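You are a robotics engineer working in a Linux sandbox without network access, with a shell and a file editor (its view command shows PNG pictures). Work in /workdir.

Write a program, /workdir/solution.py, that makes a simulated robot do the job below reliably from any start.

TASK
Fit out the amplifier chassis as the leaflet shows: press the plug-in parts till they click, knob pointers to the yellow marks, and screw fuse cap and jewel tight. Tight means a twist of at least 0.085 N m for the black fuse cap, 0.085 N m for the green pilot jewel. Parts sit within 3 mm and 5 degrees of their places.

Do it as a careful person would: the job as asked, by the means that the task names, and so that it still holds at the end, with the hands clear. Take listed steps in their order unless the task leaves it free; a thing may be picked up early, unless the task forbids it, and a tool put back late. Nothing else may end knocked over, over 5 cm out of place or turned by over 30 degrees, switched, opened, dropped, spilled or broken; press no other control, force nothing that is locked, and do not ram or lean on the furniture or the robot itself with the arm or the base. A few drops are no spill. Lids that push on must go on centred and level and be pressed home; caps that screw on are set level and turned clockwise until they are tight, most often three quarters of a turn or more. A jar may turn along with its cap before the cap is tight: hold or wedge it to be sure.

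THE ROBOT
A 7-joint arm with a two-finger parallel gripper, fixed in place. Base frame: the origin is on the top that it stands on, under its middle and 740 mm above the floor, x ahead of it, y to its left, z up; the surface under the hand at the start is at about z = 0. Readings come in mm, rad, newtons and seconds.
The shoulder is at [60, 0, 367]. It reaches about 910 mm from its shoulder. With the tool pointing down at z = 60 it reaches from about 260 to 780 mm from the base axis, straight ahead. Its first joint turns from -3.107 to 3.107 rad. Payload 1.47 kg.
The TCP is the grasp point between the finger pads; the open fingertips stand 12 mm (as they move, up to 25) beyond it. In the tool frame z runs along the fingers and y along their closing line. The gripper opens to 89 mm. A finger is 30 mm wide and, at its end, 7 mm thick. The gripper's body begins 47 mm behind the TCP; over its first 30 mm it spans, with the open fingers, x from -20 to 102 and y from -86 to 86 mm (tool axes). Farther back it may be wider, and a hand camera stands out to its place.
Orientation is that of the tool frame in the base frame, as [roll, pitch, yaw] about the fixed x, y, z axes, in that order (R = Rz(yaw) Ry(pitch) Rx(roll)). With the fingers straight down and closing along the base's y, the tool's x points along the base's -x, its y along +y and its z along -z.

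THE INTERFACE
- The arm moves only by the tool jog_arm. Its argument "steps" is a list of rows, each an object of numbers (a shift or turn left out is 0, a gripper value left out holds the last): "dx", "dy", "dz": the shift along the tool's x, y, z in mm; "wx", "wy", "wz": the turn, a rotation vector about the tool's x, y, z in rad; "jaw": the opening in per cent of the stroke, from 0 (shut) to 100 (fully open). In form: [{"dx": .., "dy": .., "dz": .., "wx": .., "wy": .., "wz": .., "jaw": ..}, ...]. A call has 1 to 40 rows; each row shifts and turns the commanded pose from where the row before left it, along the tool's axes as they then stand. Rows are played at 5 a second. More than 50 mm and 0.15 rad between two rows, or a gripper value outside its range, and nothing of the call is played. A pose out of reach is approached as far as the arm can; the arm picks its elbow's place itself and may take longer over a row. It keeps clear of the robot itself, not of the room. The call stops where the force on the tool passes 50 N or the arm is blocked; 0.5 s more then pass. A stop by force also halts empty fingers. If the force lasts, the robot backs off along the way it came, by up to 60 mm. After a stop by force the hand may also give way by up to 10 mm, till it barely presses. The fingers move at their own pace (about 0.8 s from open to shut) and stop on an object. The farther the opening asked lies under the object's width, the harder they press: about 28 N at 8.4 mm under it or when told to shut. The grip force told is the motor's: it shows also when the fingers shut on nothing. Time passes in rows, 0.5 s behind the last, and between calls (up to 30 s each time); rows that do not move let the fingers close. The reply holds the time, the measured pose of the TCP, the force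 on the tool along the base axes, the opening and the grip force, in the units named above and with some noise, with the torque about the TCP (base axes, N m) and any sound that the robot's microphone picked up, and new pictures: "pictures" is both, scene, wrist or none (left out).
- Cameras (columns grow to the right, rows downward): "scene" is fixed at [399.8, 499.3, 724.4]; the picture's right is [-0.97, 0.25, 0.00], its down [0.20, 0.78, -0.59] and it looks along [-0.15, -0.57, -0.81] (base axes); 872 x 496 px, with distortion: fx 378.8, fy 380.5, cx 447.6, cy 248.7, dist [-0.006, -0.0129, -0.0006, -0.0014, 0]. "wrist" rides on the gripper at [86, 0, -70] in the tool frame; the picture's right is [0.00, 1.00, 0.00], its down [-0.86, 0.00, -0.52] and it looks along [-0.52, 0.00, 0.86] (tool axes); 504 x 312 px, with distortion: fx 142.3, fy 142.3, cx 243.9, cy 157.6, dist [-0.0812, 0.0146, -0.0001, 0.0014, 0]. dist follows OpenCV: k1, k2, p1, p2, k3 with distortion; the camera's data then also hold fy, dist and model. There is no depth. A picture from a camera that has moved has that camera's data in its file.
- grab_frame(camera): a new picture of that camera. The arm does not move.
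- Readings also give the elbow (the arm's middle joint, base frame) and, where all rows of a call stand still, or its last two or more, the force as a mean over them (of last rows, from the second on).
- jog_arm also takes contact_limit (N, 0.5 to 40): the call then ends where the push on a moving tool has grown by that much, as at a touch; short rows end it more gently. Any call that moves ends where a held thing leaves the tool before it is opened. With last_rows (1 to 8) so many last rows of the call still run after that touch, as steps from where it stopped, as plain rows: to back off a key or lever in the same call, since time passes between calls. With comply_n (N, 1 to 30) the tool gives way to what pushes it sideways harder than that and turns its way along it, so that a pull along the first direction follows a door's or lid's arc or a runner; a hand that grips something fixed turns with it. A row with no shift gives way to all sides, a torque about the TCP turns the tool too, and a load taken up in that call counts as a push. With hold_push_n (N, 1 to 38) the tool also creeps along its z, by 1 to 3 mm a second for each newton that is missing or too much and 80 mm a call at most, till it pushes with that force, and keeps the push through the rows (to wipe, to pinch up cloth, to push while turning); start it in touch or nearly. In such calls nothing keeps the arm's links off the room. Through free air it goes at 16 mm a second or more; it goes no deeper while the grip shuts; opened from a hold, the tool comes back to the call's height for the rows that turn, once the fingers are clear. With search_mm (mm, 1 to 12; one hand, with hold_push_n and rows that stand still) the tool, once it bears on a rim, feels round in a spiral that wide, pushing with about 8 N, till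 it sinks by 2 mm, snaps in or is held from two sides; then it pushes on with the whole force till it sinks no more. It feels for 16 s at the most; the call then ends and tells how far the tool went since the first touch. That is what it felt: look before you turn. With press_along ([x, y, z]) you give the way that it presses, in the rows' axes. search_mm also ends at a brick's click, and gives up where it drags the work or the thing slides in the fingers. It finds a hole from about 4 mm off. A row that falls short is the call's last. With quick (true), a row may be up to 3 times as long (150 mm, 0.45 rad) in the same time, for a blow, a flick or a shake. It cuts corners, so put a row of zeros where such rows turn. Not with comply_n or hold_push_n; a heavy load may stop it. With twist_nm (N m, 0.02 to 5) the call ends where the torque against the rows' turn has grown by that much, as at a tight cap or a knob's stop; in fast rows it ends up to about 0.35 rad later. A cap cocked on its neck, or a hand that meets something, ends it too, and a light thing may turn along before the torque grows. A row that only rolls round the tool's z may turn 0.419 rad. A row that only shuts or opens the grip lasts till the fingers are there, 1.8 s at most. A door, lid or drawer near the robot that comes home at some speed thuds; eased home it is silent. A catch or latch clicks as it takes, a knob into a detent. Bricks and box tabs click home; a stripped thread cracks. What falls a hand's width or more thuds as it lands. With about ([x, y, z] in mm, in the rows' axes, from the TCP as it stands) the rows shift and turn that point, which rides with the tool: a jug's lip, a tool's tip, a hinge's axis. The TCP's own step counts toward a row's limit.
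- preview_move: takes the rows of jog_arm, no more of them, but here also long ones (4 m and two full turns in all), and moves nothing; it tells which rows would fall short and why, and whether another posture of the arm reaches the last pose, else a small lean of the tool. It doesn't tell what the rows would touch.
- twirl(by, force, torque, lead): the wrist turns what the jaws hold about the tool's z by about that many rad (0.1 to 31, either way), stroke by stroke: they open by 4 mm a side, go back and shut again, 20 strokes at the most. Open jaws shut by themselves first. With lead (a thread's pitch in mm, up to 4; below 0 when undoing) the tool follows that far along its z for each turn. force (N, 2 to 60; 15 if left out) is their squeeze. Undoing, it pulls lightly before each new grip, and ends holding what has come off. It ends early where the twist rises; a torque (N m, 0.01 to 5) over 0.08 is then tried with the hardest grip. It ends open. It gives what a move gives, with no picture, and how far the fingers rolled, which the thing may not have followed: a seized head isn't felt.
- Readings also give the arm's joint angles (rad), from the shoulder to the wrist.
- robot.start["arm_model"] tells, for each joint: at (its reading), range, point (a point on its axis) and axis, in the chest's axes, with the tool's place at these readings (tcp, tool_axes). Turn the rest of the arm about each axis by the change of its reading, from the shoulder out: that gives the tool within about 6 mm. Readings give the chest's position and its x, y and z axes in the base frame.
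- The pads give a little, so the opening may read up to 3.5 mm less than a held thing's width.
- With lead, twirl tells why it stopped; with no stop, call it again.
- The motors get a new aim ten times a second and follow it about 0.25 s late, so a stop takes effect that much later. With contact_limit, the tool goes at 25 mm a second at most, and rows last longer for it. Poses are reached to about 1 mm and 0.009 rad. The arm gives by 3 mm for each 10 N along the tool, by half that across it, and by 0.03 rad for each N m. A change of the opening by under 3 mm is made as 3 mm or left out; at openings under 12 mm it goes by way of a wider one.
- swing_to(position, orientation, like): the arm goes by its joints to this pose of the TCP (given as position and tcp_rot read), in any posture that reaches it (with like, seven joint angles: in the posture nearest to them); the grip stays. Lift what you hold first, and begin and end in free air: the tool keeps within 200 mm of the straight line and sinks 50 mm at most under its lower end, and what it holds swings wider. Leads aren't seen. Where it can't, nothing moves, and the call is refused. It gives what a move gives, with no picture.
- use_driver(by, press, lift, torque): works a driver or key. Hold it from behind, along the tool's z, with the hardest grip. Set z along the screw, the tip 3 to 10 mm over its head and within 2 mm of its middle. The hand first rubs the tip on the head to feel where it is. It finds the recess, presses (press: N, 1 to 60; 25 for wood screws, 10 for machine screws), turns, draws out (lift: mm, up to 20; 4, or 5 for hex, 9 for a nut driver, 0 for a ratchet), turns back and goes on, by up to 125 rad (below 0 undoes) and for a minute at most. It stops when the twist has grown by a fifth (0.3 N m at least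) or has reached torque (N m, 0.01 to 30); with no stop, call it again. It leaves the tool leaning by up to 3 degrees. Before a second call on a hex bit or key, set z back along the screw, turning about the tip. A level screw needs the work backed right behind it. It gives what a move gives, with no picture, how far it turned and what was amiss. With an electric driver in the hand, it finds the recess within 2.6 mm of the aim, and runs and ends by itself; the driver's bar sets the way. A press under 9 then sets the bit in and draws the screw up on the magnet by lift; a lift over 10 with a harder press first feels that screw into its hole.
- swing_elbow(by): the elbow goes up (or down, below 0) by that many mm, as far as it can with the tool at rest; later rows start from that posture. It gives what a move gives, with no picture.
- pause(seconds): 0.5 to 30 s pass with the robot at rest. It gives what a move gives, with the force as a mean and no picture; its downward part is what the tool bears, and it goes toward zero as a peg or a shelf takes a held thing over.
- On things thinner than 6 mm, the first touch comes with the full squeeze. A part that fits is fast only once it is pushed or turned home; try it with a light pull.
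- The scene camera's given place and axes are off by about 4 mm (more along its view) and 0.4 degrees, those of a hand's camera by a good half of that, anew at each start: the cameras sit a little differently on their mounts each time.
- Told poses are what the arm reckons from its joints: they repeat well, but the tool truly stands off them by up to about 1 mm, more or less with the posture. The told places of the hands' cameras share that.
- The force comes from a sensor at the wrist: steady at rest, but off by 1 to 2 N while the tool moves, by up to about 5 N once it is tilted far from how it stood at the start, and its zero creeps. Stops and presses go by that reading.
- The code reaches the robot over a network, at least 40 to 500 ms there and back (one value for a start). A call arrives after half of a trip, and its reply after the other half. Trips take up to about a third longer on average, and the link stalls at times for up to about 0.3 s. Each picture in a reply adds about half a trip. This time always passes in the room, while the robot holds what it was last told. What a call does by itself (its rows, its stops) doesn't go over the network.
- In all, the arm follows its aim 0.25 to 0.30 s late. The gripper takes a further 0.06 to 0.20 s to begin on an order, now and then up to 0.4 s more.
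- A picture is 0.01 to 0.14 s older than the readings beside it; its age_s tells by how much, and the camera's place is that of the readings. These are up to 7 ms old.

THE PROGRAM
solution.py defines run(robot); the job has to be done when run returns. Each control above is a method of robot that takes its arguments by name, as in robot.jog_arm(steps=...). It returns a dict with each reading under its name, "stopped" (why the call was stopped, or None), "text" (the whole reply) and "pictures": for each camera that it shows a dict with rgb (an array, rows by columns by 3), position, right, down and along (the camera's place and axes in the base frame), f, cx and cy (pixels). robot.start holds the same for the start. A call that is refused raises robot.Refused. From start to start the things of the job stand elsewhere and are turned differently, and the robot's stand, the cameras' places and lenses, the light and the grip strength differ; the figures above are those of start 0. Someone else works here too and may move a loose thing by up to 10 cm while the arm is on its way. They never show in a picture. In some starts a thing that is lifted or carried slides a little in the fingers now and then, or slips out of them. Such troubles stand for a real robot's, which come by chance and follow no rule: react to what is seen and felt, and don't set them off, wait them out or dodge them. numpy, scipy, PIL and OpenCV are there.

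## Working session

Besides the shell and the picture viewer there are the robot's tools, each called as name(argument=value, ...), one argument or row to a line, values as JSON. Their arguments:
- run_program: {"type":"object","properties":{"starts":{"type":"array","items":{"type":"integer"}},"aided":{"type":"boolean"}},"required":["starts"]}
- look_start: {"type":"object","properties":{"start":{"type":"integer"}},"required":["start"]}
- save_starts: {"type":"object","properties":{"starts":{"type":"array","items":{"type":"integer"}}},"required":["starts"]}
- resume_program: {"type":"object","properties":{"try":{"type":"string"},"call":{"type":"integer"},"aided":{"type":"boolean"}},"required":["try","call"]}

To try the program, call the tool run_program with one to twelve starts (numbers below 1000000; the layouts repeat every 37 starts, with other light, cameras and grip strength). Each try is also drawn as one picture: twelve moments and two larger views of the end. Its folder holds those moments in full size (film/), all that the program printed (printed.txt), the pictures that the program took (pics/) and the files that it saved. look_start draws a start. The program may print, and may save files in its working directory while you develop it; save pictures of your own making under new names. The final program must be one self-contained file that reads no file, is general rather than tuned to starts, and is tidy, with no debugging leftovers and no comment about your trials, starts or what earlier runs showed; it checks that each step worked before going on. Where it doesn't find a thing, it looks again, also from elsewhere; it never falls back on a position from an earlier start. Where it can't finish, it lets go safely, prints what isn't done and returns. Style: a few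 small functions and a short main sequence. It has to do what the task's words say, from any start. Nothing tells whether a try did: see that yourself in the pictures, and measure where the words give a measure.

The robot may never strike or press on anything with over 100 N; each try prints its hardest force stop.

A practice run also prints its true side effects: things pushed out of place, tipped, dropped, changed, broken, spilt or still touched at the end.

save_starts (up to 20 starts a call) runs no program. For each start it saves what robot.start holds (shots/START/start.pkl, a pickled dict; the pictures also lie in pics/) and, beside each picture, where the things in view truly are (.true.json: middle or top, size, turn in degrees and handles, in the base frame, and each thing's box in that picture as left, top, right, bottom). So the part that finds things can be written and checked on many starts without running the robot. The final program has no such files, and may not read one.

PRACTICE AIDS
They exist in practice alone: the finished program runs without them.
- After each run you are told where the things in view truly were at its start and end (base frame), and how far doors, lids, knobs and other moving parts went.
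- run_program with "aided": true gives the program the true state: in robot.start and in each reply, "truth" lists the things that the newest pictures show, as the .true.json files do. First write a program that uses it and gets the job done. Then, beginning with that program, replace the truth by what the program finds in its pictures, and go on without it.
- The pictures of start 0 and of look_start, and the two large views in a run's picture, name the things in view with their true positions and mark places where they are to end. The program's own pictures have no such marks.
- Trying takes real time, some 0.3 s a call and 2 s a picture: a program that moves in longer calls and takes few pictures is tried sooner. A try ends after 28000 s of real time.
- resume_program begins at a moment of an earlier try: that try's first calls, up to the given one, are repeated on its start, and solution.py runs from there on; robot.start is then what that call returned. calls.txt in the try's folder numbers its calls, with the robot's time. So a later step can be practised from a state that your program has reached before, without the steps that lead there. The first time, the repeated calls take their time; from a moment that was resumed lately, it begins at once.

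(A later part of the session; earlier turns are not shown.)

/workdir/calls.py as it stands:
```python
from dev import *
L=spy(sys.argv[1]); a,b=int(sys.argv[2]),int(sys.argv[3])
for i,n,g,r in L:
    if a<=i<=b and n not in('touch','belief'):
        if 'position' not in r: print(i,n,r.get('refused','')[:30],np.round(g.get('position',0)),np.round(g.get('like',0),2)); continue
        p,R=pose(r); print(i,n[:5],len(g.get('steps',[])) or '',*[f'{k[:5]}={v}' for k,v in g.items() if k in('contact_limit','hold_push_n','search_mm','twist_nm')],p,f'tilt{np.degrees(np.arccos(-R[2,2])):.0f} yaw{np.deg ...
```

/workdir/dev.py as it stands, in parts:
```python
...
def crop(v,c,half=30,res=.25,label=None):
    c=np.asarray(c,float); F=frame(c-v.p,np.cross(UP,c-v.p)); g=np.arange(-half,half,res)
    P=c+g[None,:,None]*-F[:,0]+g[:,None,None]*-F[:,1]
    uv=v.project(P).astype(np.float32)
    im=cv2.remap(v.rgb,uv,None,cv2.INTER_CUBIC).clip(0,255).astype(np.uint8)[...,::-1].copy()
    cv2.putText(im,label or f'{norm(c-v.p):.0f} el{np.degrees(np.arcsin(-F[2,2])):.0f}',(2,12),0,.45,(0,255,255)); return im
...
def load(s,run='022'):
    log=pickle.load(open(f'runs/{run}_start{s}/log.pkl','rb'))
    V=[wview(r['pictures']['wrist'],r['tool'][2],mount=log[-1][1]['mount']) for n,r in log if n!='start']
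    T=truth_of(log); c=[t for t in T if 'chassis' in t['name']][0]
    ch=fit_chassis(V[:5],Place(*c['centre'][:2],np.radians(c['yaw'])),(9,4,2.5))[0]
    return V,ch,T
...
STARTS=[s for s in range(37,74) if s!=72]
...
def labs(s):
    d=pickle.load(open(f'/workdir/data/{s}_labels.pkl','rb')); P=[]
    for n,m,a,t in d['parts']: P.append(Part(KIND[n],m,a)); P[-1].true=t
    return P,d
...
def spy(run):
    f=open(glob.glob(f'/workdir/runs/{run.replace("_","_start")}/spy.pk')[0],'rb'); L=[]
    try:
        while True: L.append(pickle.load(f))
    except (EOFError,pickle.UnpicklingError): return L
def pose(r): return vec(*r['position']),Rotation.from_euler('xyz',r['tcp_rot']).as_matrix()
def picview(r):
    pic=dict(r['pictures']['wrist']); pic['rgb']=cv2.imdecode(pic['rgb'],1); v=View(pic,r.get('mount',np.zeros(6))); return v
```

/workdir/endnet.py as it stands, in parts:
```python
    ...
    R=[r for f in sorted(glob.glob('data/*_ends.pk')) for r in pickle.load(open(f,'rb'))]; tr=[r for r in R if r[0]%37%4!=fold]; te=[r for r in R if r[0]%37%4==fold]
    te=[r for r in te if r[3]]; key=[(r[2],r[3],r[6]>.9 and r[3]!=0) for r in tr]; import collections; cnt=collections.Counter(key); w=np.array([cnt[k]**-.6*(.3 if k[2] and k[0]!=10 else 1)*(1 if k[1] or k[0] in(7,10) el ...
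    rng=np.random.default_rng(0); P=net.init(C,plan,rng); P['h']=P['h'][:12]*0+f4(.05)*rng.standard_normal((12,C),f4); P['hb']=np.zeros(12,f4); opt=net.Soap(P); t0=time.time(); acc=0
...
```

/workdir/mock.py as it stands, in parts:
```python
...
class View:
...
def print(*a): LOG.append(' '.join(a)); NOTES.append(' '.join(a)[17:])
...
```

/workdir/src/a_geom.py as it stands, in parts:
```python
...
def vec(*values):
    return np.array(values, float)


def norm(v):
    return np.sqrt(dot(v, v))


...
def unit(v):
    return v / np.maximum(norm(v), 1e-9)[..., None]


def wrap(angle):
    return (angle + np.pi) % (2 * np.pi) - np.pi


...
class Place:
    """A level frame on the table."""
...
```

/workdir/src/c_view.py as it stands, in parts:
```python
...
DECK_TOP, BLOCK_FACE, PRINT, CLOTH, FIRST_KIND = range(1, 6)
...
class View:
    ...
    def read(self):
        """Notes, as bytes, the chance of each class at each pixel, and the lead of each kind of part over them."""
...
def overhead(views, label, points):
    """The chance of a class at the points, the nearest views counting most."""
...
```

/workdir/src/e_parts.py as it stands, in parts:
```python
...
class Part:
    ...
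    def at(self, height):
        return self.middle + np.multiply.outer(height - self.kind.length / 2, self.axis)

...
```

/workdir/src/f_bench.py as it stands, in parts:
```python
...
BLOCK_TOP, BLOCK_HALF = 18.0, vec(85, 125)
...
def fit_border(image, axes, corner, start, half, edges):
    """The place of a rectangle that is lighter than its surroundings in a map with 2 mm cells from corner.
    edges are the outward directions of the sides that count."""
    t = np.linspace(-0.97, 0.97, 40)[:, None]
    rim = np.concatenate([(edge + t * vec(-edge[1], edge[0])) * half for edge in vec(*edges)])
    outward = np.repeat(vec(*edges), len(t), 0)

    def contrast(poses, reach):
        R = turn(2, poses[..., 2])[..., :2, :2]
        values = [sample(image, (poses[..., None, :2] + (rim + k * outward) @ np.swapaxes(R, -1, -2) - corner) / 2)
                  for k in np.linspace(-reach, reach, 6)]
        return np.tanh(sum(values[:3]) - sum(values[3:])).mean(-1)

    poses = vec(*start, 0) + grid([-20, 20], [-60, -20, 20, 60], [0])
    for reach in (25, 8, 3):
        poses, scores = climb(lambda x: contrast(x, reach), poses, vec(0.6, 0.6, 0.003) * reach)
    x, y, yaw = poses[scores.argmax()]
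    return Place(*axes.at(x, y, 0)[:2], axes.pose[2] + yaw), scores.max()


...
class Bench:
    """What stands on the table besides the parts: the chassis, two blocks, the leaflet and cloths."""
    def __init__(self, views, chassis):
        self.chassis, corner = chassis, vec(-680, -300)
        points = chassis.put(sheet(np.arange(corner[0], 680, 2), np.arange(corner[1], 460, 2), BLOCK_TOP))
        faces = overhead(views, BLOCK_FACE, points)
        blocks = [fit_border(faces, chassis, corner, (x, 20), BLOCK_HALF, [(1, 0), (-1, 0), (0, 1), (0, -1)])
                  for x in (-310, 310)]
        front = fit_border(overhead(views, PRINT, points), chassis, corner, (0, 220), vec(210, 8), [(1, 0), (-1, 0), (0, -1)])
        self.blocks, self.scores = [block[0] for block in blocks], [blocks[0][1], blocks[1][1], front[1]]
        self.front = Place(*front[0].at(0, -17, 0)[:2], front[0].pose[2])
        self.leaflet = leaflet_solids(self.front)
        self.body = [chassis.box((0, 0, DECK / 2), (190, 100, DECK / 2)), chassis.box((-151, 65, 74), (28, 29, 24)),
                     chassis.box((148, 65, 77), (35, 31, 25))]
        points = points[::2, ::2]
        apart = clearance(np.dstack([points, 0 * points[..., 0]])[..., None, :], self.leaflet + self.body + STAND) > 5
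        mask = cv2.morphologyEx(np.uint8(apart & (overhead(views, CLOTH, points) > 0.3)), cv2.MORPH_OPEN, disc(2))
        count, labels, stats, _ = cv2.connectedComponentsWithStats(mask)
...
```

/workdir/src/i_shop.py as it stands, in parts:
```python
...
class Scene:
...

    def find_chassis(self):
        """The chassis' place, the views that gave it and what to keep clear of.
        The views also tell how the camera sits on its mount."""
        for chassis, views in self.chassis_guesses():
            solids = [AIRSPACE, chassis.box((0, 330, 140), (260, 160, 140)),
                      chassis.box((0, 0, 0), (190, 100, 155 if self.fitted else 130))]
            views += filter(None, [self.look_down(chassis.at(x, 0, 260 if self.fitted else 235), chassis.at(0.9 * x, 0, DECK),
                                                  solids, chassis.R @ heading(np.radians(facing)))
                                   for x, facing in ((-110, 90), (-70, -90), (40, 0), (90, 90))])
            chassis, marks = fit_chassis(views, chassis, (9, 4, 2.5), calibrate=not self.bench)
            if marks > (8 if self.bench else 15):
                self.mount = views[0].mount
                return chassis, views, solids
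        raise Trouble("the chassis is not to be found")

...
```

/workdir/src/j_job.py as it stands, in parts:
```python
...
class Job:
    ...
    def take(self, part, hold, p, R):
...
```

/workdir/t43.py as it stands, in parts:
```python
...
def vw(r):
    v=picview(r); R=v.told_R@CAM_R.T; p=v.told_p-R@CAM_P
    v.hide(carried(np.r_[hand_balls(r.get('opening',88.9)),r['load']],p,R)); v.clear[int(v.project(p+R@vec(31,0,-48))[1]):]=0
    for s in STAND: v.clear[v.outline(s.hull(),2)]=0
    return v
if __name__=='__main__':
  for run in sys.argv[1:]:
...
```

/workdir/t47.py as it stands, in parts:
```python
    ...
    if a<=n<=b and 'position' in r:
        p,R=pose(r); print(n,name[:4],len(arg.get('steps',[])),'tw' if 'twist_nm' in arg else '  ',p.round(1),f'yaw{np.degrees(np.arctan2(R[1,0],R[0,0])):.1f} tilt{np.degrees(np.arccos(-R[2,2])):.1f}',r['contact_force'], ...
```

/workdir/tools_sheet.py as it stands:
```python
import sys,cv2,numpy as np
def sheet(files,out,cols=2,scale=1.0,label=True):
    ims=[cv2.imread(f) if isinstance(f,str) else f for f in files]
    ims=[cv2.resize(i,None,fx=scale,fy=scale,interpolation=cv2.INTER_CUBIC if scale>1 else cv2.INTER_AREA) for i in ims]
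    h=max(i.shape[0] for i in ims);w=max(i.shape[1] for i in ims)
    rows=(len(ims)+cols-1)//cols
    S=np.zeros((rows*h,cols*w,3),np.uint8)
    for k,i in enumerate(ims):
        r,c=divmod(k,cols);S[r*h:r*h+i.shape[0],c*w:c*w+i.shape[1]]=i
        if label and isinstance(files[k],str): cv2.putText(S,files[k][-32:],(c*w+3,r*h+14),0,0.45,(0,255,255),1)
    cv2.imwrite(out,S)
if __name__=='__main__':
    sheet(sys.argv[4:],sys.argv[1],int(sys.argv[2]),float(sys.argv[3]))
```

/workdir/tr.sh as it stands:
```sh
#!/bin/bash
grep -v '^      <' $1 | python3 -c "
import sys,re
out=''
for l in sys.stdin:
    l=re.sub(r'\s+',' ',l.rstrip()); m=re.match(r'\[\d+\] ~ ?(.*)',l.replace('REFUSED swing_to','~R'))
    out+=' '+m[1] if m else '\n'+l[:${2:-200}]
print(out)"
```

View /workdir/v/a.png

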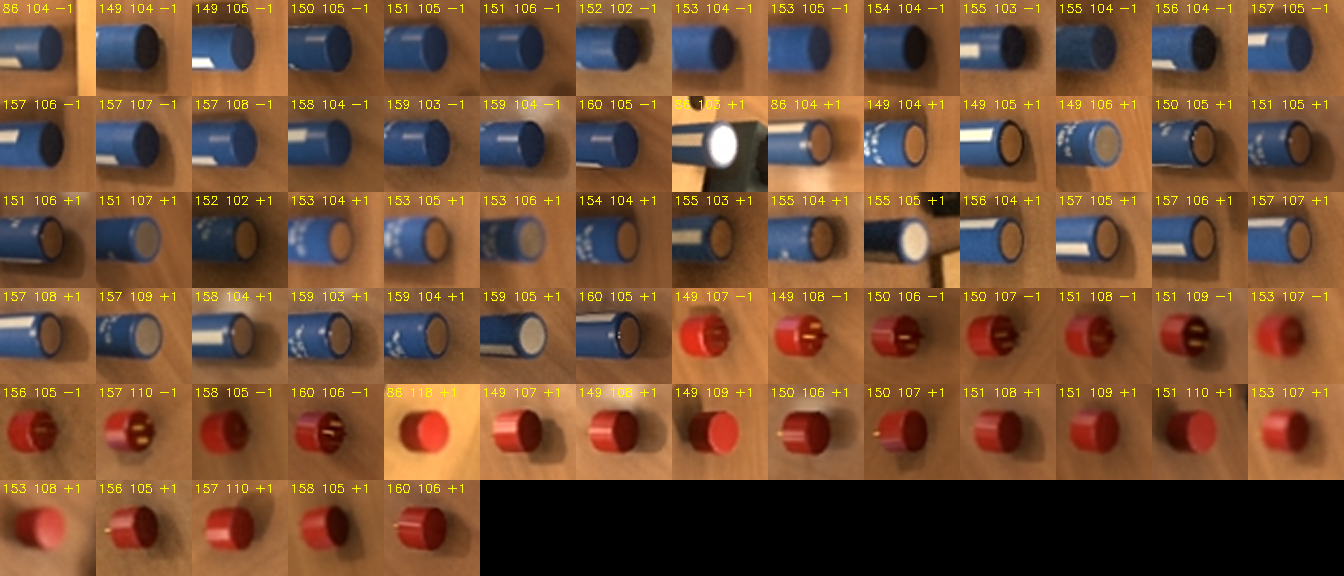

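```bash
cd /workdir && export OMP_NUM_THREADS=1 OPENBLAS_NUM_THREADS=1 && python3 - <<'EOF'
s=open('endnet.py').read()
s=s.replace("key=[(r[2],r[3],r[6]>.9 and r[3]!=0) for r in tr]","key=[(r[2],r[3],r[6]>.9 and r[3]!=0,r[6]<-.9 and r[3]!=0) for r in tr]")
s=s.replace("(.3 if k[2] and k[0]!=10 else 1)","(.4 if k[2] and k[0]!=10 else .3 if k[3] and k[1]>0 else 1)")
open('endnet.py','w').write(s)
EOF
nohup python3 net2.py c48c 48 45000 0.0015 data/c48b.net seed=7 > /tmp/c48c.log 2>&1 &
nohup sh -c "python3 endnet.py e24t 24 bbdbbdbb 8000 0.005 1; python3 endnet.py e24b 24 bbdbbdbb 40000 0.004 9" > /tmp/e24b.log 2>&1 &
sleep 420; cat /tmp/c48c.log /tmp/e24b.log | cut -c1-260
```

```text
98292 records
2250 150 0.185 0.0 [0 0 0 0 0 0 0 0 0 0 0 0 0 0 0 0]
4500 307 0.205 0.0 [0 0 0 0 0 0 0 0 0 0 0 0 0 0 0 0]
2000 38 0.365
4000 76 0.286
6000 117 0.263
8000 164 0.241
6347 weights
(0, np.False_) 34 err 4 good views 13 err 3 weak {'83.20': 0.1}
(1, np.False_) 164 err 0 good views 26 err 0 weak {}
(2, np.False_) 61 err 2 good views 37 err 0 weak {}
(2, np.True_) 333 err 1 good views 212 err 0 weak {}
(3, np.False_) 286 err 2 good views 34 err 0 weak {'79.42': 0.7}
(3, np.True_) 427 err 1 good views 294 err 0 weak {}
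(4, np.False_) 634 err 45 good views 101 err 0 weak {'38.7': 0.4, '46.6': 0.6}
(5, np.False_) 78 err 3 good views 46 err 2 weak {'128.22': 0.6}
(7, np.False_) 354 err 83 good views 67 err 3 weak {'54.19': 0.0, '66.19': 0.5, '70.18': 0.7, '75.13': 0.5, '83.13': 0.6, '107.13': 0.8}
(7, np.True_) 39 err 1 good views 35 err 1 weak {}
(8, np.False_) 13 err 0 good views 1 err 0 weak {}
(9, np.False_) 23 err 1 good views 4 err 0 weak {}
(10, np.False_) 128 err 2 good views 30 err 2 weak {'144.128': -0.4}
(10, np.True_) 759 err 2 good views 266 err 1 weak {}
10000 224 0.294
```

```bash
cd /workdir && grep -h "!!\|##" runs/036_*/trace.txt | cut -c1-170 | head -70
```

```text
[234] !! examine the screening can is not where it was seen
[234] !! flip screening can the screening can is not where it was seen
[490] !! put the arm stopped in row 6: the force on the tool changed by as much as was asked; the commanded pose now lies on the row's line, as far along as the tool got
[499] !! flip knob the arm stopped in row 6: the force on the tool changed by as much as was asked; the commanded pose now lies on the row's line, as far along as the too
[187] !! examine the screening can is not where it was seen
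[187] !! flip screening can the screening can is not where it was seen
[262] !! put the arm stopped in row 6: the force on the tool changed by as much as was asked; the commanded pose now lies on the row's line, as far along as the tool got
[276] !! flip link plug the arm stopped in row 6: the force on the tool changed by as much as was asked; the commanded pose now lies on the row's line, as far along as th
[409] !! put the arm stopped in row 6: the force on the tool changed by as much as was asked; the commanded pose now lies on the row's line, as far along as the tool got
[417] !! flip knob the arm stopped in row 6: the force on the tool changed by as much as was asked; the commanded pose now lies on the row's line, as far along as the too
[480] !! take the fingers met something at the knob
[483] !! flip knob the fingers met something at the knob
[198] !! take the screening can has moved
[198] !! flip screening can the screening can has moved
[339] !! examine the link plug can't be made out
[339] !! flip link plug the link plug can't be made out
[406] !! put the arm stopped in row 6: the force on the tool changed by as much as was asked; the commanded pose now lies on the row's line, as far along as the tool got
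[416] !! flip fuse cap the arm stopped in row 6: the force on the tool changed by as much as was asked; the commanded pose now lies on the row's line, as far along as the
[233] !! take there is no free way for the arm
[233] !! flip screening can there is no free way for the arm
[303] !! put the arm stopped in row 6: the force on the tool changed by as much as was asked; the commanded pose now lies on the row's line, as far along as the tool got
[313] !! flip link plug the arm stopped in row 6: the force on the tool changed by as much as was asked; the commanded pose now lies on the row's line, as far along as th
[429] !! put the arm stopped in row 6: the force on the tool changed by as much as was asked; the commanded pose now lies on the row's line, as far along as the tool got
[438] !! flip knob the arm stopped in row 6: the force on the tool changed by as much as was asked; the commanded pose now lies on the row's line, as far along as the too
[180] !! examine the screening can is not where it was seen
[180] !! flip screening can the screening can is not where it was seen
[425] !! put the arm stopped in row 6: the force on the tool changed by as much as was asked; the commanded pose now lies on the row's line, as far along as the tool got
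[433] !! flip knob the arm stopped in row 6: the force on the tool changed by as much as was asked; the commanded pose now lies on the row's line, as far along as the too
[407] !! take the fingers didn't get the link plug
[409] !! flip link plug the fingers didn't get the link plug
[523] !! put the arm stopped in row 6: the force on the tool changed by as much as was asked; the commanded pose now lies on the row's line, as far along as the tool got
[531] !! flip knob the arm stopped in row 6: the force on the tool changed by as much as was asked; the commanded pose now lies on the row's line, as far along as the too
[190] !! take the screening can has moved
[190] !! flip screening can the screening can has moved
[318] !! examine the link plug can't be made out
[318] !! flip link plug the link plug can't be made out
[562] !! take the fingers met something at the knob
[565] !! flip knob the fingers met something at the knob
[250] !! examine the screening can can't be made out
[250] !! flip screening can the screening can can't be made out
[330] !! put the arm stopped in row 5: the force on the tool changed by as much as was asked; the commanded pose now lies on the row's line, as far along as the tool got
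[347] !! flip link plug the arm stopped in row 5: the force on the tool changed by as much as was asked; the commanded pose now lies on the row's line, as far along as th
[504] !! put there is no free way for the arm
[511] !! flip knob there is no free way for the arm
[199] !! take the screening can has moved
[199] !! flip screening can the screening can has moved
```

```bash
cd /workdir && export OMP_NUM_THREADS=1 OPENBLAS_NUM_THREADS=1 && cat > t60.py <<'EOF'
exec(open('dev.py').read())
import re
for s in range(149,161):
    run=f'036_{s}'; L=spy(run); tr=open(f'runs/036_start{s}/trace.txt').read().split('\n')
    for j,l in enumerate(tr):
        if '!! put the arm stopped' in l:
            n=int(l[1:l.index(']')]); r=[x for x in L if x[0]==n and x[1]=='jog_arm'][0][3]; p,R=pose(r)
            put=[x for x in tr[:j] if '] put' in x][-1]
            th={}
            for x in L:
                if x[0]<=n+60:
                    for t in x[3].get('truth',[]):
                        if norm(vec(*t['centre'])[:2]-p[:2])<60 and x[0]>n-150: th[t['name'],t['tilt'],tuple(np.round(vec(*t['centre'])/5)*5)]=x[0]
            b=[x[3]['belief'] for x in L if x[0]<n and 'belief' in x[3]][-1]
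            print(s,n,p,r['contact_force'],put[:110]); print('    truth',[(k[0],k[1],[int(c) for c in k[2]],v) for k,v in th.items()][:5]); print('    belief',[(x[0],x[1].round().tolist()) for x in b[0] if norm(x[1][:2]-p[:2])<90])
EOF
python3 t60.py
```

```text
149 490 [108.9 524.1  87.7] [0.4, 0.7, -0.2] [487] put <knob [ 92.4 533.1  12.8] [-0.86, 0.49, 0.16] s1.00 v0.0> (lean -120 w22.3 o40 s10.0 h-0 r1.4) [109.
    truth [('screening can', 180, [95, 535, 30], 550), ('cream pointer knob', 79, [95, 535, 220], 489), ('screening can', 178, [90, 535, 30], 490), ('cream pointer knob', 80, [95, 535, 70], 490), ('screening can', 179, [90, 535, 30], 491)]
    belief []
152 262 [ 68.4 382.8  86.7] [-0.6, 0.5, 0.6] [252] put <link plug [ 79.9 361.7  12. ] [0.5, -0.87, 0.0] s1.00 v0.0> (lean -130 w24.0 o36 s10.0 h1 r1.5) [ 6
    truth [('screening can', 75, [80, 360, 220], 144), ('screening can', 75, [80, 360, 100], 145), ('screening can', 75, [80, 360, 20], 146), ('screening can', 90, [85, 365, 15], 163), ('screening can', 90, [90, 365, 15], 162)]
    belief []
152 409 [ 90.1 399.8  90.3] [-0.4, 0.3, 1.0] [407] put <knob [ 79.8 381.8  12.8] [-0.49, -0.86, 0.16] s1.00 v0.0> (lean -120 w22.3 o40 s10.0 h-0 r1.4) [ 89
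    truth [('screening can', 180, [80, 365, 30], 261), ('screening can', 179, [80, 365, 30], 263), ('screening can', 174, [75, 365, 35], 409), ('cream pointer knob', 80, [80, 380, 75], 409), ('screening can', 175, [75, 365, 35], 410)]
    belief [('capacitor', [80.0, 483.0, 31.0])]
154 406 [123.3 344.1  87.2] [-0.2, -0.8, 1.3] [404] put <fuse cap [113.2 325.5  14. ] up s1.00 v0.0> (lean 47 w20.6 o33 s2.5 h14 r1.7) [123.6 343.5  31. ] t
    truth [('screening can', 180, [115, 325, 30], 405), ('screening can', 178, [110, 325, 30], 406), ('screening can', 179, [110, 325, 30], 407)]
    belief []
155 303 [103.  360.6  89.5] [-1.2, 0.2, 2.2] [299] put <link plug [ 79.9 360.4  12. ] [-1.0, 0.0, 0.0] s1.00 v0.0> (lean -130 w24.0 o36 s10.0 h1 r1.5) [102
    truth [('blue filter capacitor', 31, [50, 350, 165], 157), ('screening can', 85, [80, 360, 225], 188), ('screening can', 85, [80, 360, 95], 189), ('screening can', 85, [80, 360, 15], 190), ('screening can', 90, [80, 360, 15], 208)]
    belief []
155 429 [ 90.3 378.5  89.3] [-0.2, 0.2, 2.6] [427] put <knob [ 79.9 360.6  12.8] [-0.49, -0.86, 0.16] s1.00 v0.0> (lean -120 w22.3 o40 s10.0 h-0 r1.4) [ 89
    truth [('screening can', 180, [85, 355, 30], 302), ('screening can', 177, [80, 355, 35], 429), ('cream pointer knob', 79, [80, 360, 75], 429), ('screening can', 179, [85, 355, 30], 489), ('cream pointer knob', 81, [80, 360, 75], 430)]
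    belief []
156 425 [164.3 558.   89.9] [-0.2, -0.5, 0.8] [423] put <knob [147.  566.9  12.8] [-0.86, 0.49, 0.16] s1.00 v0.0> (lean -120 w22.3 o40 s10.0 h-0 r1.4) [163.
    truth [('screening can', 180, [150, 565, 30], 424), ('cream pointer knob', 79, [145, 565, 220], 424), ('screening can', 179, [150, 565, 30], 425), ('cream pointer knob', 87, [145, 570, 75], 425)]
    belief []
157 523 [ 88.6 437.9  87.3] [0.2, 0.5, 1.6] [521] put <knob [ 78.6 420.6  12.8] [-0.49, -0.86, 0.16] s1.00 v0.0> (lean -120 w22.3 o40 s10.0 h-0 r1.4) [ 88
    truth [('screening can', 180, [80, 420, 30], 522), ('cream pointer knob', 79, [80, 420, 220], 522), ('screening can', 179, [80, 420, 30], 523), ('cream pointer knob', 81, [80, 420, 70], 524), ('screening can', 179, [75, 420, 30], 524)]
    belief [('knob', [131.0, 506.0, 10.0]), ('knob', [171.0, 412.0, 28.0])]
159 330 [460.5 278.1 120.3] [-2.0, 0.8, 1.9] [323] put <link plug [440.6 289.5  12. ] [-0.87, 0.5, 0.0] s1.00 v0.0> (lean -130 w24.0 o36 s10.0 h1 r1.5) [46
    truth []
    belief []
```

```bash
cd /workdir && export OMP_NUM_THREADS=1 OPENBLAS_NUM_THREADS=1 && sed -n '/^\[29[0-9]\]/,/^\[35[0-9]\]/p' runs/036_start159/trace.txt | cut -c1-260 | head -20; python3 calls.py 036_159 322 334; ls runs/036_start159 runs/036_start159/film | head -30; cat runs/036_start159/printed.txt | head
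```

```text
322 jog_a 8 [253.7 -33.4  92.9] tilt50 yaw70 F [0.5, 0.5, 2.8] op 23.7  
323 jog_a 6 [253.3 -32.8 234.7] tilt50 yaw70 F [0.1, 0.9, 2.4] op 23.7  
324 swing_to it found no way there; nothing [630. 106. 343.] [ 1.14  0.06 -0.96  2.21 -0.47  0.31  0.57]
325 swing  [568.5 -57.1 327.1] tilt50 yaw51 F [-0.4, -0.4, 2.6] op 23.7   [ 1.28 -0.11 -1.72  2.39 -1.53 -0.37  0.51] 
326 swing_to it found no way there; nothing [630. 106. 343.] [ 1.14  0.06 -0.96  2.21 -0.47  0.31  0.57]
327 swing  [636.1  -2.7 364.9] tilt49 yaw30 F [0.1, 0.4, 2.6] op 23.7   [ 1.18 -0.02 -1.3   2.31 -0.97 -0.04  0.51] 
328 swing  [630.  105.7 343.2] tilt37 yaw4 F [-0.3, 0.1, 1.8] op 23.7   [ 1.07  0.05 -0.88  2.21 -0.49  0.31  0.59] 
329 swing  [460.3 277.8 235.4] tilt20 yaw-30 F [-0.3, 0.6, 0.0] op 23.7   [ 0.81  0.32 -0.36  1.92  0.44  1.16  0.76] 
330 jog_a 7 conta=8 [460.5 278.1 120.3] tilt19 yaw-30 F [-2.0, 0.8, 1.9] op 23.7 stopped in row 5: the force on the tool changed by as much a 
331 jog_a 3 [460.5 277.7 120. ] tilt20 yaw-30 F [-0.8, 0.4, 0.3] op 23.7  
332 jog_a 3 [459.  276.9 118. ] tilt20 yaw-30 F [-1.0, 0.8, 0.4] op 23.7  
333 jog_a 3 [456.8 276.6 115.8] tilt20 yaw-30 F [-0.6, 0.8, 0.2] op 23.7  
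334 jog_a 3 [455.7 276.8 113.9] tilt20 yaw-30 F [-1.0, 0.7, 0.2] op 23.7  
runs/036_start159:
calls.txt
film
film.png
pics
printed.txt
solution.py
spy.pk
trace.txt

runs/036_start159/film:
00_0s.png
01_38s.png
02_88s.png
03_142s.png
04_209s.png
05_297s.png
06_464s.png
07_645s.png
08_805s.png
09_944s.png
10_1170s.png
11_1357s.png
Not done: output valve, output valve, rectifier valve, capacitor, capacitor, preamp valve, preamp valve, preamp valve, screening can, screening can, screening can, link plug, fuse, fuse cap, pilot bulb, jewel, knob, knob, knob, knob
```

```bash
cd /workdir && export OMP_NUM_THREADS=1 OPENBLAS_NUM_THREADS=1 && ./tr.sh runs/036_start159/trace.txt 200 | sed -n '25,60p' | cut -c1-220; python3 calls.py 036_159 334 340; cat > t61.py <<'EOF'
exec(open('dev.py').read())
L=spy('036_159'); ims=[]
for n,name,a,r in L:
    if name=='grab_frame':
        pic=r['pictures']['wrist']; c=vec(455,283,30); s=c-vec(*pic['position'])
        if unit(s)@vec(*pic['along'])>.75 and norm(s)<400:
            View.read=lambda s:0; ims.append(crop(picview(r),c,130,1,f'{n}'))
tile(ims[:3]+ims[-7:],'v/a.png',5)
EOF
python3 t61.py
```

```text
[176] take <screening can [422.2 668.9 14.4] [0.87, -0.5, -0.0] s1.00 v0.0> (lean -90 w64.0 o78 send h0 r1.1) [418.4 662.5 34.6] tilt15
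[185] put <screening can [ 80.4 489.1 14.4] [0.5, -0.87, 0.0] s1.00 v0.0> (lean -90 w64.0 o78 send h0 r1.1) [ 78.7 488.1 35.9] tilt0 T3.0
[197] examine <screening can [ 83.5 488.3 14.4] [-0.52, 0.86, 0.0] s0.68 v0.0>
[197] LABEL screening can plan [-0.5, 0.87, -0.0] dot 1.00 off 3
[197] take <screening can [ 83.5 488.3 14.4] [0.52, -0.86, -0.0] s1.00 v0.0> (lean -47 w28.8 o41 s0.0 h22 r0.8) [ 86.9 482.7 32.5] tilt43
[207] put <screening can [ 80.4 489.1 32. ] up s1.00 v0.0> (lean -47 w28.8 o41 s0.0 h22 r0.8) [ 64.9 498.1 39.6] tilt45 R R T2.0
[224] examine <screening can [ 83.3 487. 32. ] [0.0, 0.0, -1.0] s0.32 v0.0>
[224] LABEL screening can plan [-0.0, -0.0, -1.0] dot 1.00 off 4
[231] examine <screening can [ 88. 486.8 32. ] [0.0, 0.0, -1.0] s0.32 v0.0>
[231] LABEL screening can plan [0.0, 0.0, -1.0] dot 1.00 off 5
[250] !! examine the screening can can't be made out
[250] !! flip screening can the screening can can't be made out
[301] survey [270.708, 229.327, 4.713] [0.84, 0.85, 0.34] 19
[312] examine <link plug [256.8 -25.3 23.5] up s0.72 v0.0>
[312] take <link plug [256.8 -25.3 23.5] [-0.0, -0.0, -1.0] s1.00 v0.0> (lean -130 w24.0 o36 s10.0 h1 r1.5) [253.8 -33.9 51.3] tilt50
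[323] put <link plug [440.6 289.5 12. ] [-0.87, 0.5, 0.0] s1.00 v0.0> (lean -130 w24.0 o36 s10.0 h1 r1.5) [460.6 278. 31.2] tilt20 R R
[330] !! put the arm stopped in row 5: the force on the tool changed by as much as was asked; the commanded pose now lies on the row's line, as far along as the tool got
[335] put <link plug [256.8 -25.3 23.5] [-0.0, -0.0, -1.0] s1.00 v0.0> (lean -130 w24.0 o36 s10.0 h1 r1.5) [253.4 -33.1 51.6] tilt50 R R T5.5
[347] !! flip link plug the arm stopped in row 5: the force on the tool changed by as much as was asked; the commanded pose now lies on the row's line, as far along as the tool got
[396] survey [270.786, 229.272, 4.714] [0.84, 0.93, 0.4] 20
[404] examine <fuse cap [ 338. -186.9 10.3] [-0.94, -0.33, 0.0] s0.65 v0.0>
[404] take <fuse cap [ 338. -186.9 10.3] [0.94, 0.33, -0.0] s1.00 v0.0> (lean -90 w29.4 o42 send h0 r1.3) [ 339.6 -192.7 33.2] tilt0
[413] put <fuse cap [ 341.4 -270.6 10.3] [0.5, 0.87, 0.0] s1.00 v0.0> (lean -90 w29.4 o42 send h0 r1.3) [ 346.4 -274. 33.2] tilt0 T0.4
[425] examine <fuse cap [ 339.1 -267.3 10.3] [-0.56, -0.83, 0.0] s0.57 v0.0>
[425] LABEL fuse cap plan [-0.5, -0.87, -0.0] dot 1.00 off 4
[425] take <fuse cap [ 339.1 -267.3 10.3] [0.56, 0.83, -0.0] s1.00 v0.0> (lean 75 w20.6 o33 s-2.5 h17 r2.0) [ 344.2 -259.8 31.9] tilt15
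[434] put <fuse cap [ 341.4 -270.6 14. ] up s1.00 v0.0> (lean 75 w20.6 o33 s-2.5 h17 r2.0) [ 331.3 -288.2 26.9] tilt68 T-3.3
[448] examine <fuse cap [ 340.7 -276.7 14. ] [0.0, 0.0, -1.0] s0.58 v0.0>
[448] LABEL fuse cap plan [-0.0, -0.0, -1.0] dot 1.00 off 6
[455] examine <fuse cap [ 341.3 -276.5 14. ] [-0.0, 0.0, -1.0] s0.50 v0.0>
[455] LABEL fuse cap plan [0.0, 0.0, -1.0] dot 1.00 off 1
[462] examine <fuse cap [ 341. -276.4 14. ] [0.0, 0.0, -1.0] s0.45 v0.0>
[462] LABEL fuse cap plan [-0.0, 0.0, -1.0] dot 1.00 off 0
[470] examine <knob [260.6 596.1 27.5] up s0.72 v0.0>
[470] take <knob [260.6 596.1 27.5] [-0.0, -0.0, -1.0] s1.00 v0.0> (lean -120 w22.3 o40 s10.0 h-0 r1.4) [254.1 586.5 49.6] tilt60
[480] put <knob [ 80.6 369. 12.8] [-0.49, -0.86, 0.16] s1.00 v0.0> (lean -120 w22.3 o40 s10.0 h-0 r1.4) [ 90.4 385.9 31.2] tilt19 T-2.7
334 jog_a 3 [455.7 276.8 113.9] tilt20 yaw-30 F [-1.0, 0.7, 0.2] op 23.7  
335 jog_a 6 [461.7 279.1 234.6] tilt20 yaw-30 F [-0.7, 0.6, 0.2] op 23.7  
336 swing  [580.4 240.4 408.4] tilt41 yaw-59 F [0.3, 0.8, 2.5] op 23.7   [ 0.65  0.01 -0.37  2.    0.8   0.79  0.96] [ 0.8   0.01 -0.51  2.01  0.8   0.79  0.96]
337 swing_to it found no way there; nothing [ 538. -210.  423.] [ 0.86 -0.71 -1.05  2.32  1.75 -0.18  1.44]
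338 swing  [627.8   5.2 542.1] tilt72 yaw-105 F [0.5, 1.5, 4.0] op 23.7   [ 0.76 -0.35 -0.72  2.16  1.27  0.31  1.2 ] 
339 swing_to it found no way there; nothing [ 538. -210.  423.] [ 0.86 -0.71 -1.05  2.32  1.75 -0.18  1.44]
340 swing  [ 597.2 -125.8  515.7] tilt75 yaw164 F [0.5, 1.2, 4.0] op 23.7   [ 0.77 -0.51 -0.86  2.24  1.55  0.1   1.3 ] 
```

View /workdir/v/a.png

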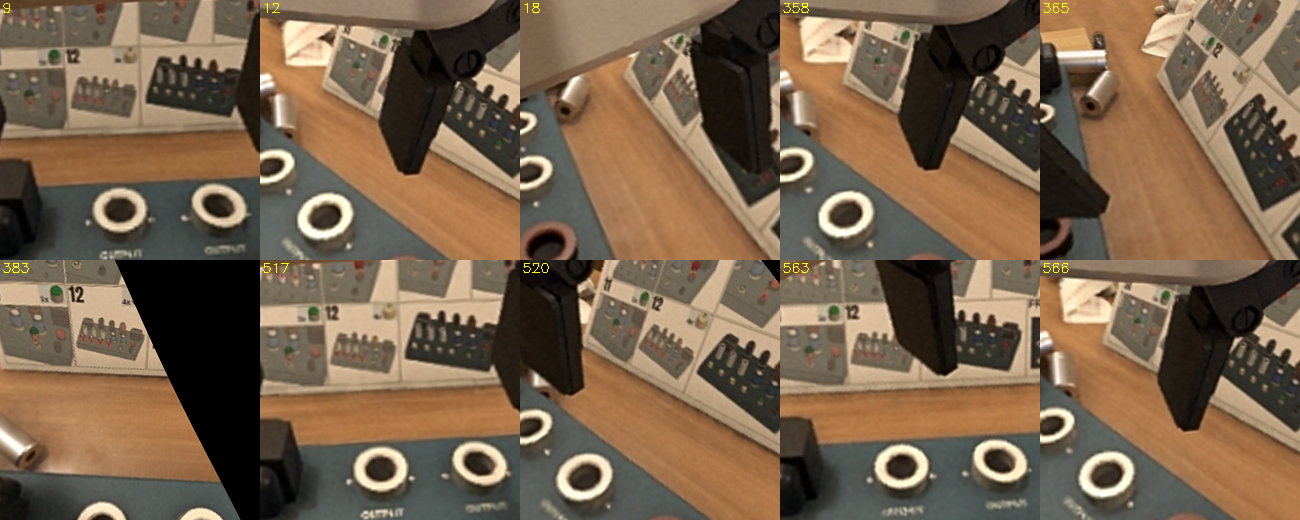

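```bash
cd /workdir && export OMP_NUM_THREADS=1 OPENBLAS_NUM_THREADS=1 && for f in runs/03[456]_*/trace.txt; do echo -n "$(basename $(dirname $f) | sed 's/_start/_/'): "; grep -h "survey \[" $f | sed 's/.*\] \[\(.*\)\] [0-9]*.*/\1/' | awk -F', ' '{printf "%s/%s/%s ",$1,$2,$3}'; echo; done | paste - - | cut -c1-200; cat > t62.py <<'EOF'
exec(open('t43.py').read().split("if __name__")[0])
ims=[]
for run in sys.argv[1:]:
    L=spy(run); last=0
    for i,x in enumerate(L):
        if x[1]=='belief':
            G=[g[3] for g in L[last:i] if g[1]=='grab_frame' and ('survey' in g[3]['why'] or 'find_chassis' in g[3]['why'])]; last=i
            if len(G)<10: continue
            V=[vw(dict(r,mount=G[-1]['mount'])) for r in G]; ch=Place(*x[3]['belief'][2]); B=Bench(V,ch)
            T=[t for g in G for t in g['truth'] if 'leaflet' in t['name']]
            print(run,x[0],np.round(B.scores,2),ch.take(B.front.at(0,17,0)),np.degrees(wrap(B.front.pose[2]-ch.pose[2])).round(1),[(ch.take(vec(*t['centre'])),t['yaw']-np.degrees(ch.pose[2]).round()) for t in T[:1]])
            pts=ch.put(sheet(np.arange(-340,340,2),np.arange(60,460,2),BLOCK_TOP)); im=cv2.cvtColor(np.uint8(255*overhead(V,PRINT,pts)),cv2.COLOR_GRAY2BGR)
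            c=(ch.take(B.front.put(vec((-210,9,0),(210,9,0),(210,25,0),(-210,25,0))))[:,:2]-(-340,60))/2; cv2.polylines(im,[np.int32(c)],True,(0,0,255)); ims.append(im[::-1].copy())
tile(ims,'v/a.png',4)
EOF
python3 t62.py 036_159 036_149
```

```text
034_86: 0.88/0.87/0.38 0.94/0.95/0.4 	034_87: 0.78/0.89/0.44 
034_88: 0.85/0.87/0.41 0.93/0.94/0.42 0.94/0.93/0.37 0.93/0.94/0.39 0.94/0.94/0.43 	034_89: 0.88/0.88/0.36 0.94/0.95/0.46 
034_90: 0.91/0.88/0.41 0.91/0.86/0.43 0.93/0.95/0.42 0.94/0.93/0.37 	034_91: 0.81/0.84/0.4 
034_92: 0.84/0.89/0.42 0.94/0.94/0.38 0.94/0.94/0.41 	034_93: 0.89/0.87/0.44 
034_94: 0.92/0.89/0.44 0.94/0.94/0.38 	034_95: 0.9/0.84/0.37 0.9/0.94/0.41 0.94/0.93/0.35 
034_96: 0.88/0.9/0.43 0.89/0.94/0.39 0.88/0.94/0.37 0.87/0.94/0.44 0.88/0.95/0.33 0.88/0.94/0.38 0.89/0.93/0.4 0.88/0.95/0.4 	034_97: 0.86/0.92/0.4 0.88/0.94/0.41 0.87/0.93/0.34 0.88/0.95/0.4 0.89/0.9
035_135: 0.93/0.87/0.46 0.92/0.93/0.42 	035_136: 0.9/0.88/0.45 0.95/0.93/0.46 
035_137: 0.91/0.88/0.35 0.93/0.95/0.42 0.93/0.95/0.4 	035_138: 0.86/0.94/0.43 
035_139: 0.89/0.89/0.42 	035_140: 0.88/0.9/0.37 0.95/0.95/0.38 
035_141: 0.92/0.92/0.53 0.95/0.95/0.44 	035_142: 0.93/0.88/0.58 0.94/0.93/0.46 
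035_143: 0.91/0.89/0.44 0.9/0.94/0.39 	035_144: 0.83/0.93/0.44 
035_145: 0.84/0.91/0.42 	035_147: 0.91/0.85/0.52 
036_149: 0.88/0.87/0.42 0.9/0.89/0.41 0.9/0.9/0.37 0.89/0.93/0.46 	036_150: 0.88/0.86/0.42 0.89/0.89/0.44 
036_151: 0.93/0.86/0.44 0.93/0.86/0.42 	036_152: 0.9/0.9/0.45 0.91/0.92/0.41 0.91/0.91/0.39 0.91/0.91/0.42 0.9/0.92/0.41 
036_153: 0.82/0.9/0.48 0.84/0.94/0.38 0.81/0.92/0.4 	036_154: 0.92/0.9/0.44 0.94/0.94/0.4 0.93/0.93/0.42 0.94/0.93/0.39 0.94/0.93/0.44 
036_155: 0.92/0.9/0.43 0.92/0.9/0.44 0.93/0.89/0.46 0.94/0.91/0.46 0.94/0.91/0.42 	036_156: 0.9/0.9/0.42 0.91/0.89/0.4 0.89/0.9/0.37 0.88/0.91/0.39 
036_157: 0.86/0.92/0.44 0.89/0.91/0.38 0.89/0.92/0.42 0.9/0.92/0.42 	036_158: 0.9/0.91/0.4 0.9/0.93/0.36 0.9/0.91/0.46 0.9/0.91/0.4 0.9/0.92/0.41 
036_159: 0.84/0.92/0.39 0.84/0.85/0.34 0.84/0.93/0.4 0.83/0.91/0.41 0.83/0.9/0.4 	036_160: 0.89/0.87/0.4 0.88/0.87/0.37 0.88/0.89/0.4 
036_159 55 [0.84 0.92 0.39] [  5.2  200.71   0.  ] 1.0 []
036_159 301 [0.84 0.85 0.34] [ 17.47 293.17   0.  ] -11.6 []
036_159 396 [0.84 0.93 0.4 ] [ 11.51 202.61   0.  ] 2.7 []
036_159 556 [0.83 0.91 0.41] [ 14.34 218.2    0.  ] 5.7 []
036_159 603 [0.83 0.9  0.4 ] [  6.   202.31   0.  ] 0.5 []
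036_149 51 [0.87 0.87 0.42] [ 15.99 217.54   0.  ] 5.3 []
036_149 282 [0.9  0.89 0.41] [  9.37 216.09   0.  ] 2.5 []
036_149 549 [0.9  0.9  0.37] [ 20.   217.31   0.  ] 4.7 []
036_149 594 [0.89 0.93 0.46] [ 17.62 223.79   0.  ] 5.6 []
```

View /workdir/v/a.png

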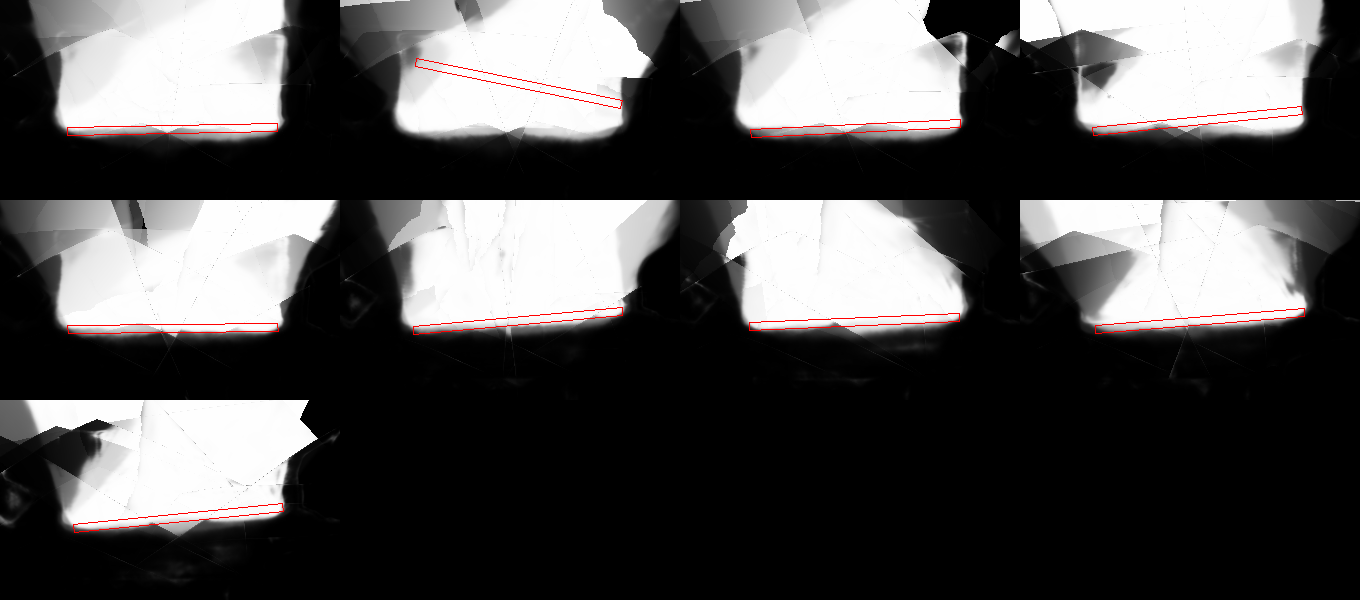

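```bash
cd /workdir && export OMP_NUM_THREADS=1 OPENBLAS_NUM_THREADS=1 && cat > t63.py <<'EOF'
exec(open('t43.py').read().split("if __name__")[0])
out=[]
for run in [os.path.basename(d).replace('start','') for d in sorted(glob.glob('runs/03[456]_*'))]:
    L=spy(run); last=0; k=0
    for i,x in enumerate(L):
        if x[1]=='belief':
            G=[g[3] for g in L[last:i] if g[1]=='grab_frame' and ('survey' in g[3]['why'] or 'find_chassis' in g[3]['why'])]; last=i
            if len(G)<10 or k>2: continue
            k+=1; V=[vw(dict(r,mount=G[-1]['mount'])) for r in G]; ch=Place(*x[3]['belief'][2])
            pts=ch.put(sheet(np.arange(-680,680,2),np.arange(-300,460,2),BLOCK_TOP))
            out.append((run,x[0],ch.pose,[np.uint8(255*overhead(V,c,pts)) for c in(BLOCK_FACE,PRINT,CLOTH)]))
pickle.dump(out,open('data/maps.pk','wb')); print(len(out))
EOF
time python3 t63.py; cat /tmp/c48c.log /tmp/e24b.log | tail -30 | cut -c1-200 | grep -v np.
```

```text
81
98292 records
2250 150 0.185 0.0 [0 0 0 0 0 0 0 0 0 0 0 0 0 0 0 0]
4500 307 0.205 0.0 [0 0 0 0 0 0 0 0 0 0 0 0 0 0 0 0]
6750 461 0.212 0.0 [0 0 0 0 0 0 0 0 0 0 0 0 0 0 0 0]
9000 734 0.211 0.0 [0 0 0 0 0 0 0 0 0 0 0 0 0 0 0 0]
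2000 38 0.365
4000 76 0.286
6000 117 0.263
8000 164 0.241
6347 weights
10000 224 0.294
20000 474 0.247
real	4m19.827s
user	2m49.642s
sys	0m3.236s
```

```bash
cd /workdir && export OMP_NUM_THREADS=1 OPENBLAS_NUM_THREADS=1 && cat > t64.py <<'EOF'
exec(open('dev.py').read())
M=pickle.load(open('data/maps.pk','rb')); corner=vec(-680,-300); O=Place(0,0,0)
lab={}
for s in STARTS:
    d=labs(s)[1]; ch=Place(*pickle.load(open(f'data/{s}.pkl','rb'))['ch']); lab[s%37]=np.r_[ch.take(vec(*d['front'][:2],0))[:2],np.degrees(wrap(d['front'][2]-ch.pose[2]))]
A=np.array(list(lab.values())); print('labels min',A.min(0),'max',A.max(0))
def ev(name,f):
    E=[];X=[]
    for run,n,ch,maps in M:
        pl=f(np.float32(maps[1])/255); x=np.r_[pl.pose[:2],np.degrees(pl.pose[2])]; X.append(x); E.append(x-lab.get(int(run[4:])%37,x))
    E=np.array(E); X=np.array(X); print(name,'mean',E.mean(0),'sd',E.std(0),'max',np.abs(E-np.median(E,0)).max(0),'range',X.min(0),X.max(0)); return X
ev('old',lambda im:fit_border(im,O,corner,(0,220),vec(210,8),[(1,0),(-1,0),(0,-1)])[0])
ev('w4',lambda im:fit_border(im,O,corner,(0,220),vec(210,8),[(1,0),(-1,0)]+[(0,-1)]*4)[0])
ev('w6',lambda im:fit_border(im,O,corner,(0,220),vec(210,8),[(1,0),(-1,0)]+[(0,-1)]*8)[0])
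ev('w4b',lambda im:fit_border(im,O,corner,(0,220),vec(210,20),[(1,0),(-1,0)]+[(0,-1)]*4)[0])
for x in(-310,310):
    E=[]
    for run,n,ch,maps in M:
        pl=fit_border(np.float32(maps[0])/255,O,corner,(x,20),BLOCK_HALF,[(1,0),(-1,0),(0,1),(0,-1)])[0]; E.append(np.r_[int(run[4:])%37,pl.pose[:2],np.degrees(pl.pose[2])])
    E=np.array(E); D=np.concatenate([E[E[:,0]==l,1:]-np.median(E[E[:,0]==l,1:],0) for l in set(E[:,0])]); print('block',E[:,1:].min(0),E[:,1:].max(0),'spread',np.abs(D).max(0))
EOF
python3 t64.py
```

```text
labels min [-33.07 145.1   -3.23] max [ 27.99 229.31   6.95]
old mean [ 2.05  9.54 -0.62] sd [11.3  19.77  3.8 ] max [23.   92.9  13.63] range [-46.48 151.66 -13.96] [ 33.09 294.08   8.56]
w4 mean [ 2.02  1.45 -0.12] sd [9.35 3.76 1.8 ] max [20.41 11.24  3.79] range [-39.5  150.1   -4.46] [ 26.54 227.86   7.58]
w6 mean [ 2.14  1.13 -0.1 ] sd [8.58 3.81 1.69] max [20.16 11.39  3.98] range [-40.1  149.82  -4.81] [ 26.42 227.82   7.58]
w4b mean [ 2.13 13.1   0.01] sd [12.74  3.78  2.  ] max [29.23 11.42  4.85] range [-46.87 161.76  -5.01] [ 32.29 239.34   7.56]
block [-326.51  -43.01   -3.87] [-308.75   61.45   13.59] spread [0.85 0.7  0.22]
block [293.73 -46.26  -3.77] [312.03  71.81   5.34] spread [2.34 1.2  0.3 ]
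```

```bash
cd /workdir && export OMP_NUM_THREADS=1 OPENBLAS_NUM_THREADS=1 && python3 - <<'EOF'
s=open('t64.py').read()
s=s[:s.index("ev('old'")]+'''
lay=np.array([int(m[0][4:])%37 for m in M])
for h in(210,216,222,228):
  for k in(3,6):
    X=ev(f'{h} {k}',lambda im:fit_border(im,O,corner,(0,220),vec(h,8),[(1,0),(-1,0)]+[(0,-1)]*k)[0]); D=np.concatenate([X[lay==l]-np.median(X[lay==l],0) for l in set(lay)]); print('   spread',D.std(0),np.abs(D).max(0))
'''
open('t65.py','w').write(s)
EOF
python3 t65.py
```

```text
labels min [-33.07 145.1   -3.23] max [ 27.99 229.31   6.95]
210 3 mean [ 2.26  1.64 -0.08] sd [9.25 3.71 1.81] max [20.61 10.99  3.73] range [-39.43 150.29  -4.53] [ 26.66 227.95   7.57]
   spread [6.68 2.31 1.21] [19.27  6.74  3.29]
210 6 mean [ 1.55  1.23 -0.19] sd [9.14 3.8  1.76] max [21.33 11.44  3.94] range [-39.92 149.87  -4.79] [ 26.47 227.89   7.57]
   spread [6.6 2.3 1.1] [20.99  6.64  3.14]
216 3 mean [ 1.16  3.24 -0.24] sd [6.38 3.83 1.61] max [15.89 11.47  4.25] range [-37.06 150.2   -4.5 ] [ 25.3  230.47   5.49]
   spread [4.15 2.41 0.98] [13.9   8.93  3.18]
216 6 mean [ 1.21  2.51 -0.33] sd [6.59 4.   1.61] max [20.94 11.12  4.27] range [-36.97 150.02  -4.43] [ 25.39 230.43   5.34]
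   spread [4.17 2.45 0.9 ] [14.29  9.2   2.95]
222 3 mean [ 0.43  5.11 -0.21] sd [5.62 8.42 1.51] max [28.56 63.51  4.38] range [-38.05 150.4   -4.19] [ 23.6  246.62   5.02]
   spread [3.3  7.55 0.9 ] [12.34 62.44  2.55]
222 6 mean [ 0.91  2.79 -0.28] sd [6.2 4.4 1.5] max [28.48 11.69  4.28] range [-37.96 149.82  -4.87] [ 23.47 230.25   4.98]
   spread [3.84 3.   0.86] [11.52 13.88  3.04]
228 3 mean [ 1.47  3.53 -0.22] sd [9.44 4.89 1.74] max [36.37 12.57  4.45] range [-46.81 150.59  -4.89] [ 31.06 233.58   5.05]
   spread [6.91 3.19 1.24] [23.33 16.01  4.37]
228 6 mean [ 1.3   2.04 -0.33] sd [9.75 4.52 1.69] max [36.75 10.56  4.58] range [-48.61 150.14  -5.05] [ 31.34 230.64   4.97]
   spread [6.79 2.82 0.98] [24.27 10.52  3.78]
```

```bash
cd /workdir && export OMP_NUM_THREADS=1 OPENBLAS_NUM_THREADS=1 && cp -r src old/src11 && python3 - <<'EOF'
s=open('src/f_bench.py').read()
a="        front = fit_border(overhead(views, PRINT, points), chassis, corner, (0, 220), vec(210, 8), [(1, 0), (-1, 0), (0, -1)])\n"
b="        front = fit_border(overhead(views, PRINT, points), chassis, corner, (0, 195), vec(216, 8), [(1, 0), (-1, 0)] + [(0, -1)] * 6)\n"
assert a in s; s=s.replace(a,b)
s=s.replace("edges are the outward directions of the sides that count.","edges are the outward directions of its sides, each as often as it counts.")
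open('src/f_bench.py','w').write(s)
s=open('t65.py').read().replace("(210,216,222,228)","(216,)").replace("(3,6)","(6,)").replace("(0,220),vec(h","(0,195),vec(h"); open('t65.py','w').write(s)
EOF
python3 t65.py; cat > t66.py <<'EOF'
exec(open('dev.py').read())
M=pickle.load(open('data/maps.pk','rb')); ims=[]
for run,n,ch,maps in M[::2][:40]:
    im=cv2.resize(np.dstack(maps),None,fx=.4,fy=.4,interpolation=cv2.INTER_AREA)[::-1].copy(); cv2.putText(im,f'{run} {n}',(2,140),0,.4,(255,255,255)); ims.append(im)
tile(ims,'v/a.png',5)
EOF
python3 t66.py
```

```text
labels min [-33.07 145.1   -3.23] max [ 27.99 229.31   6.95]
216 6 mean [ 0.93  2.5  -0.36] sd [6.61 4.01 1.6 ] max [22.21 11.16  4.27] range [-36.95 149.94  -4.46] [ 25.35 229.83   5.44]
   spread [4.62 2.44 0.89] [21.1   9.26  2.96]
```

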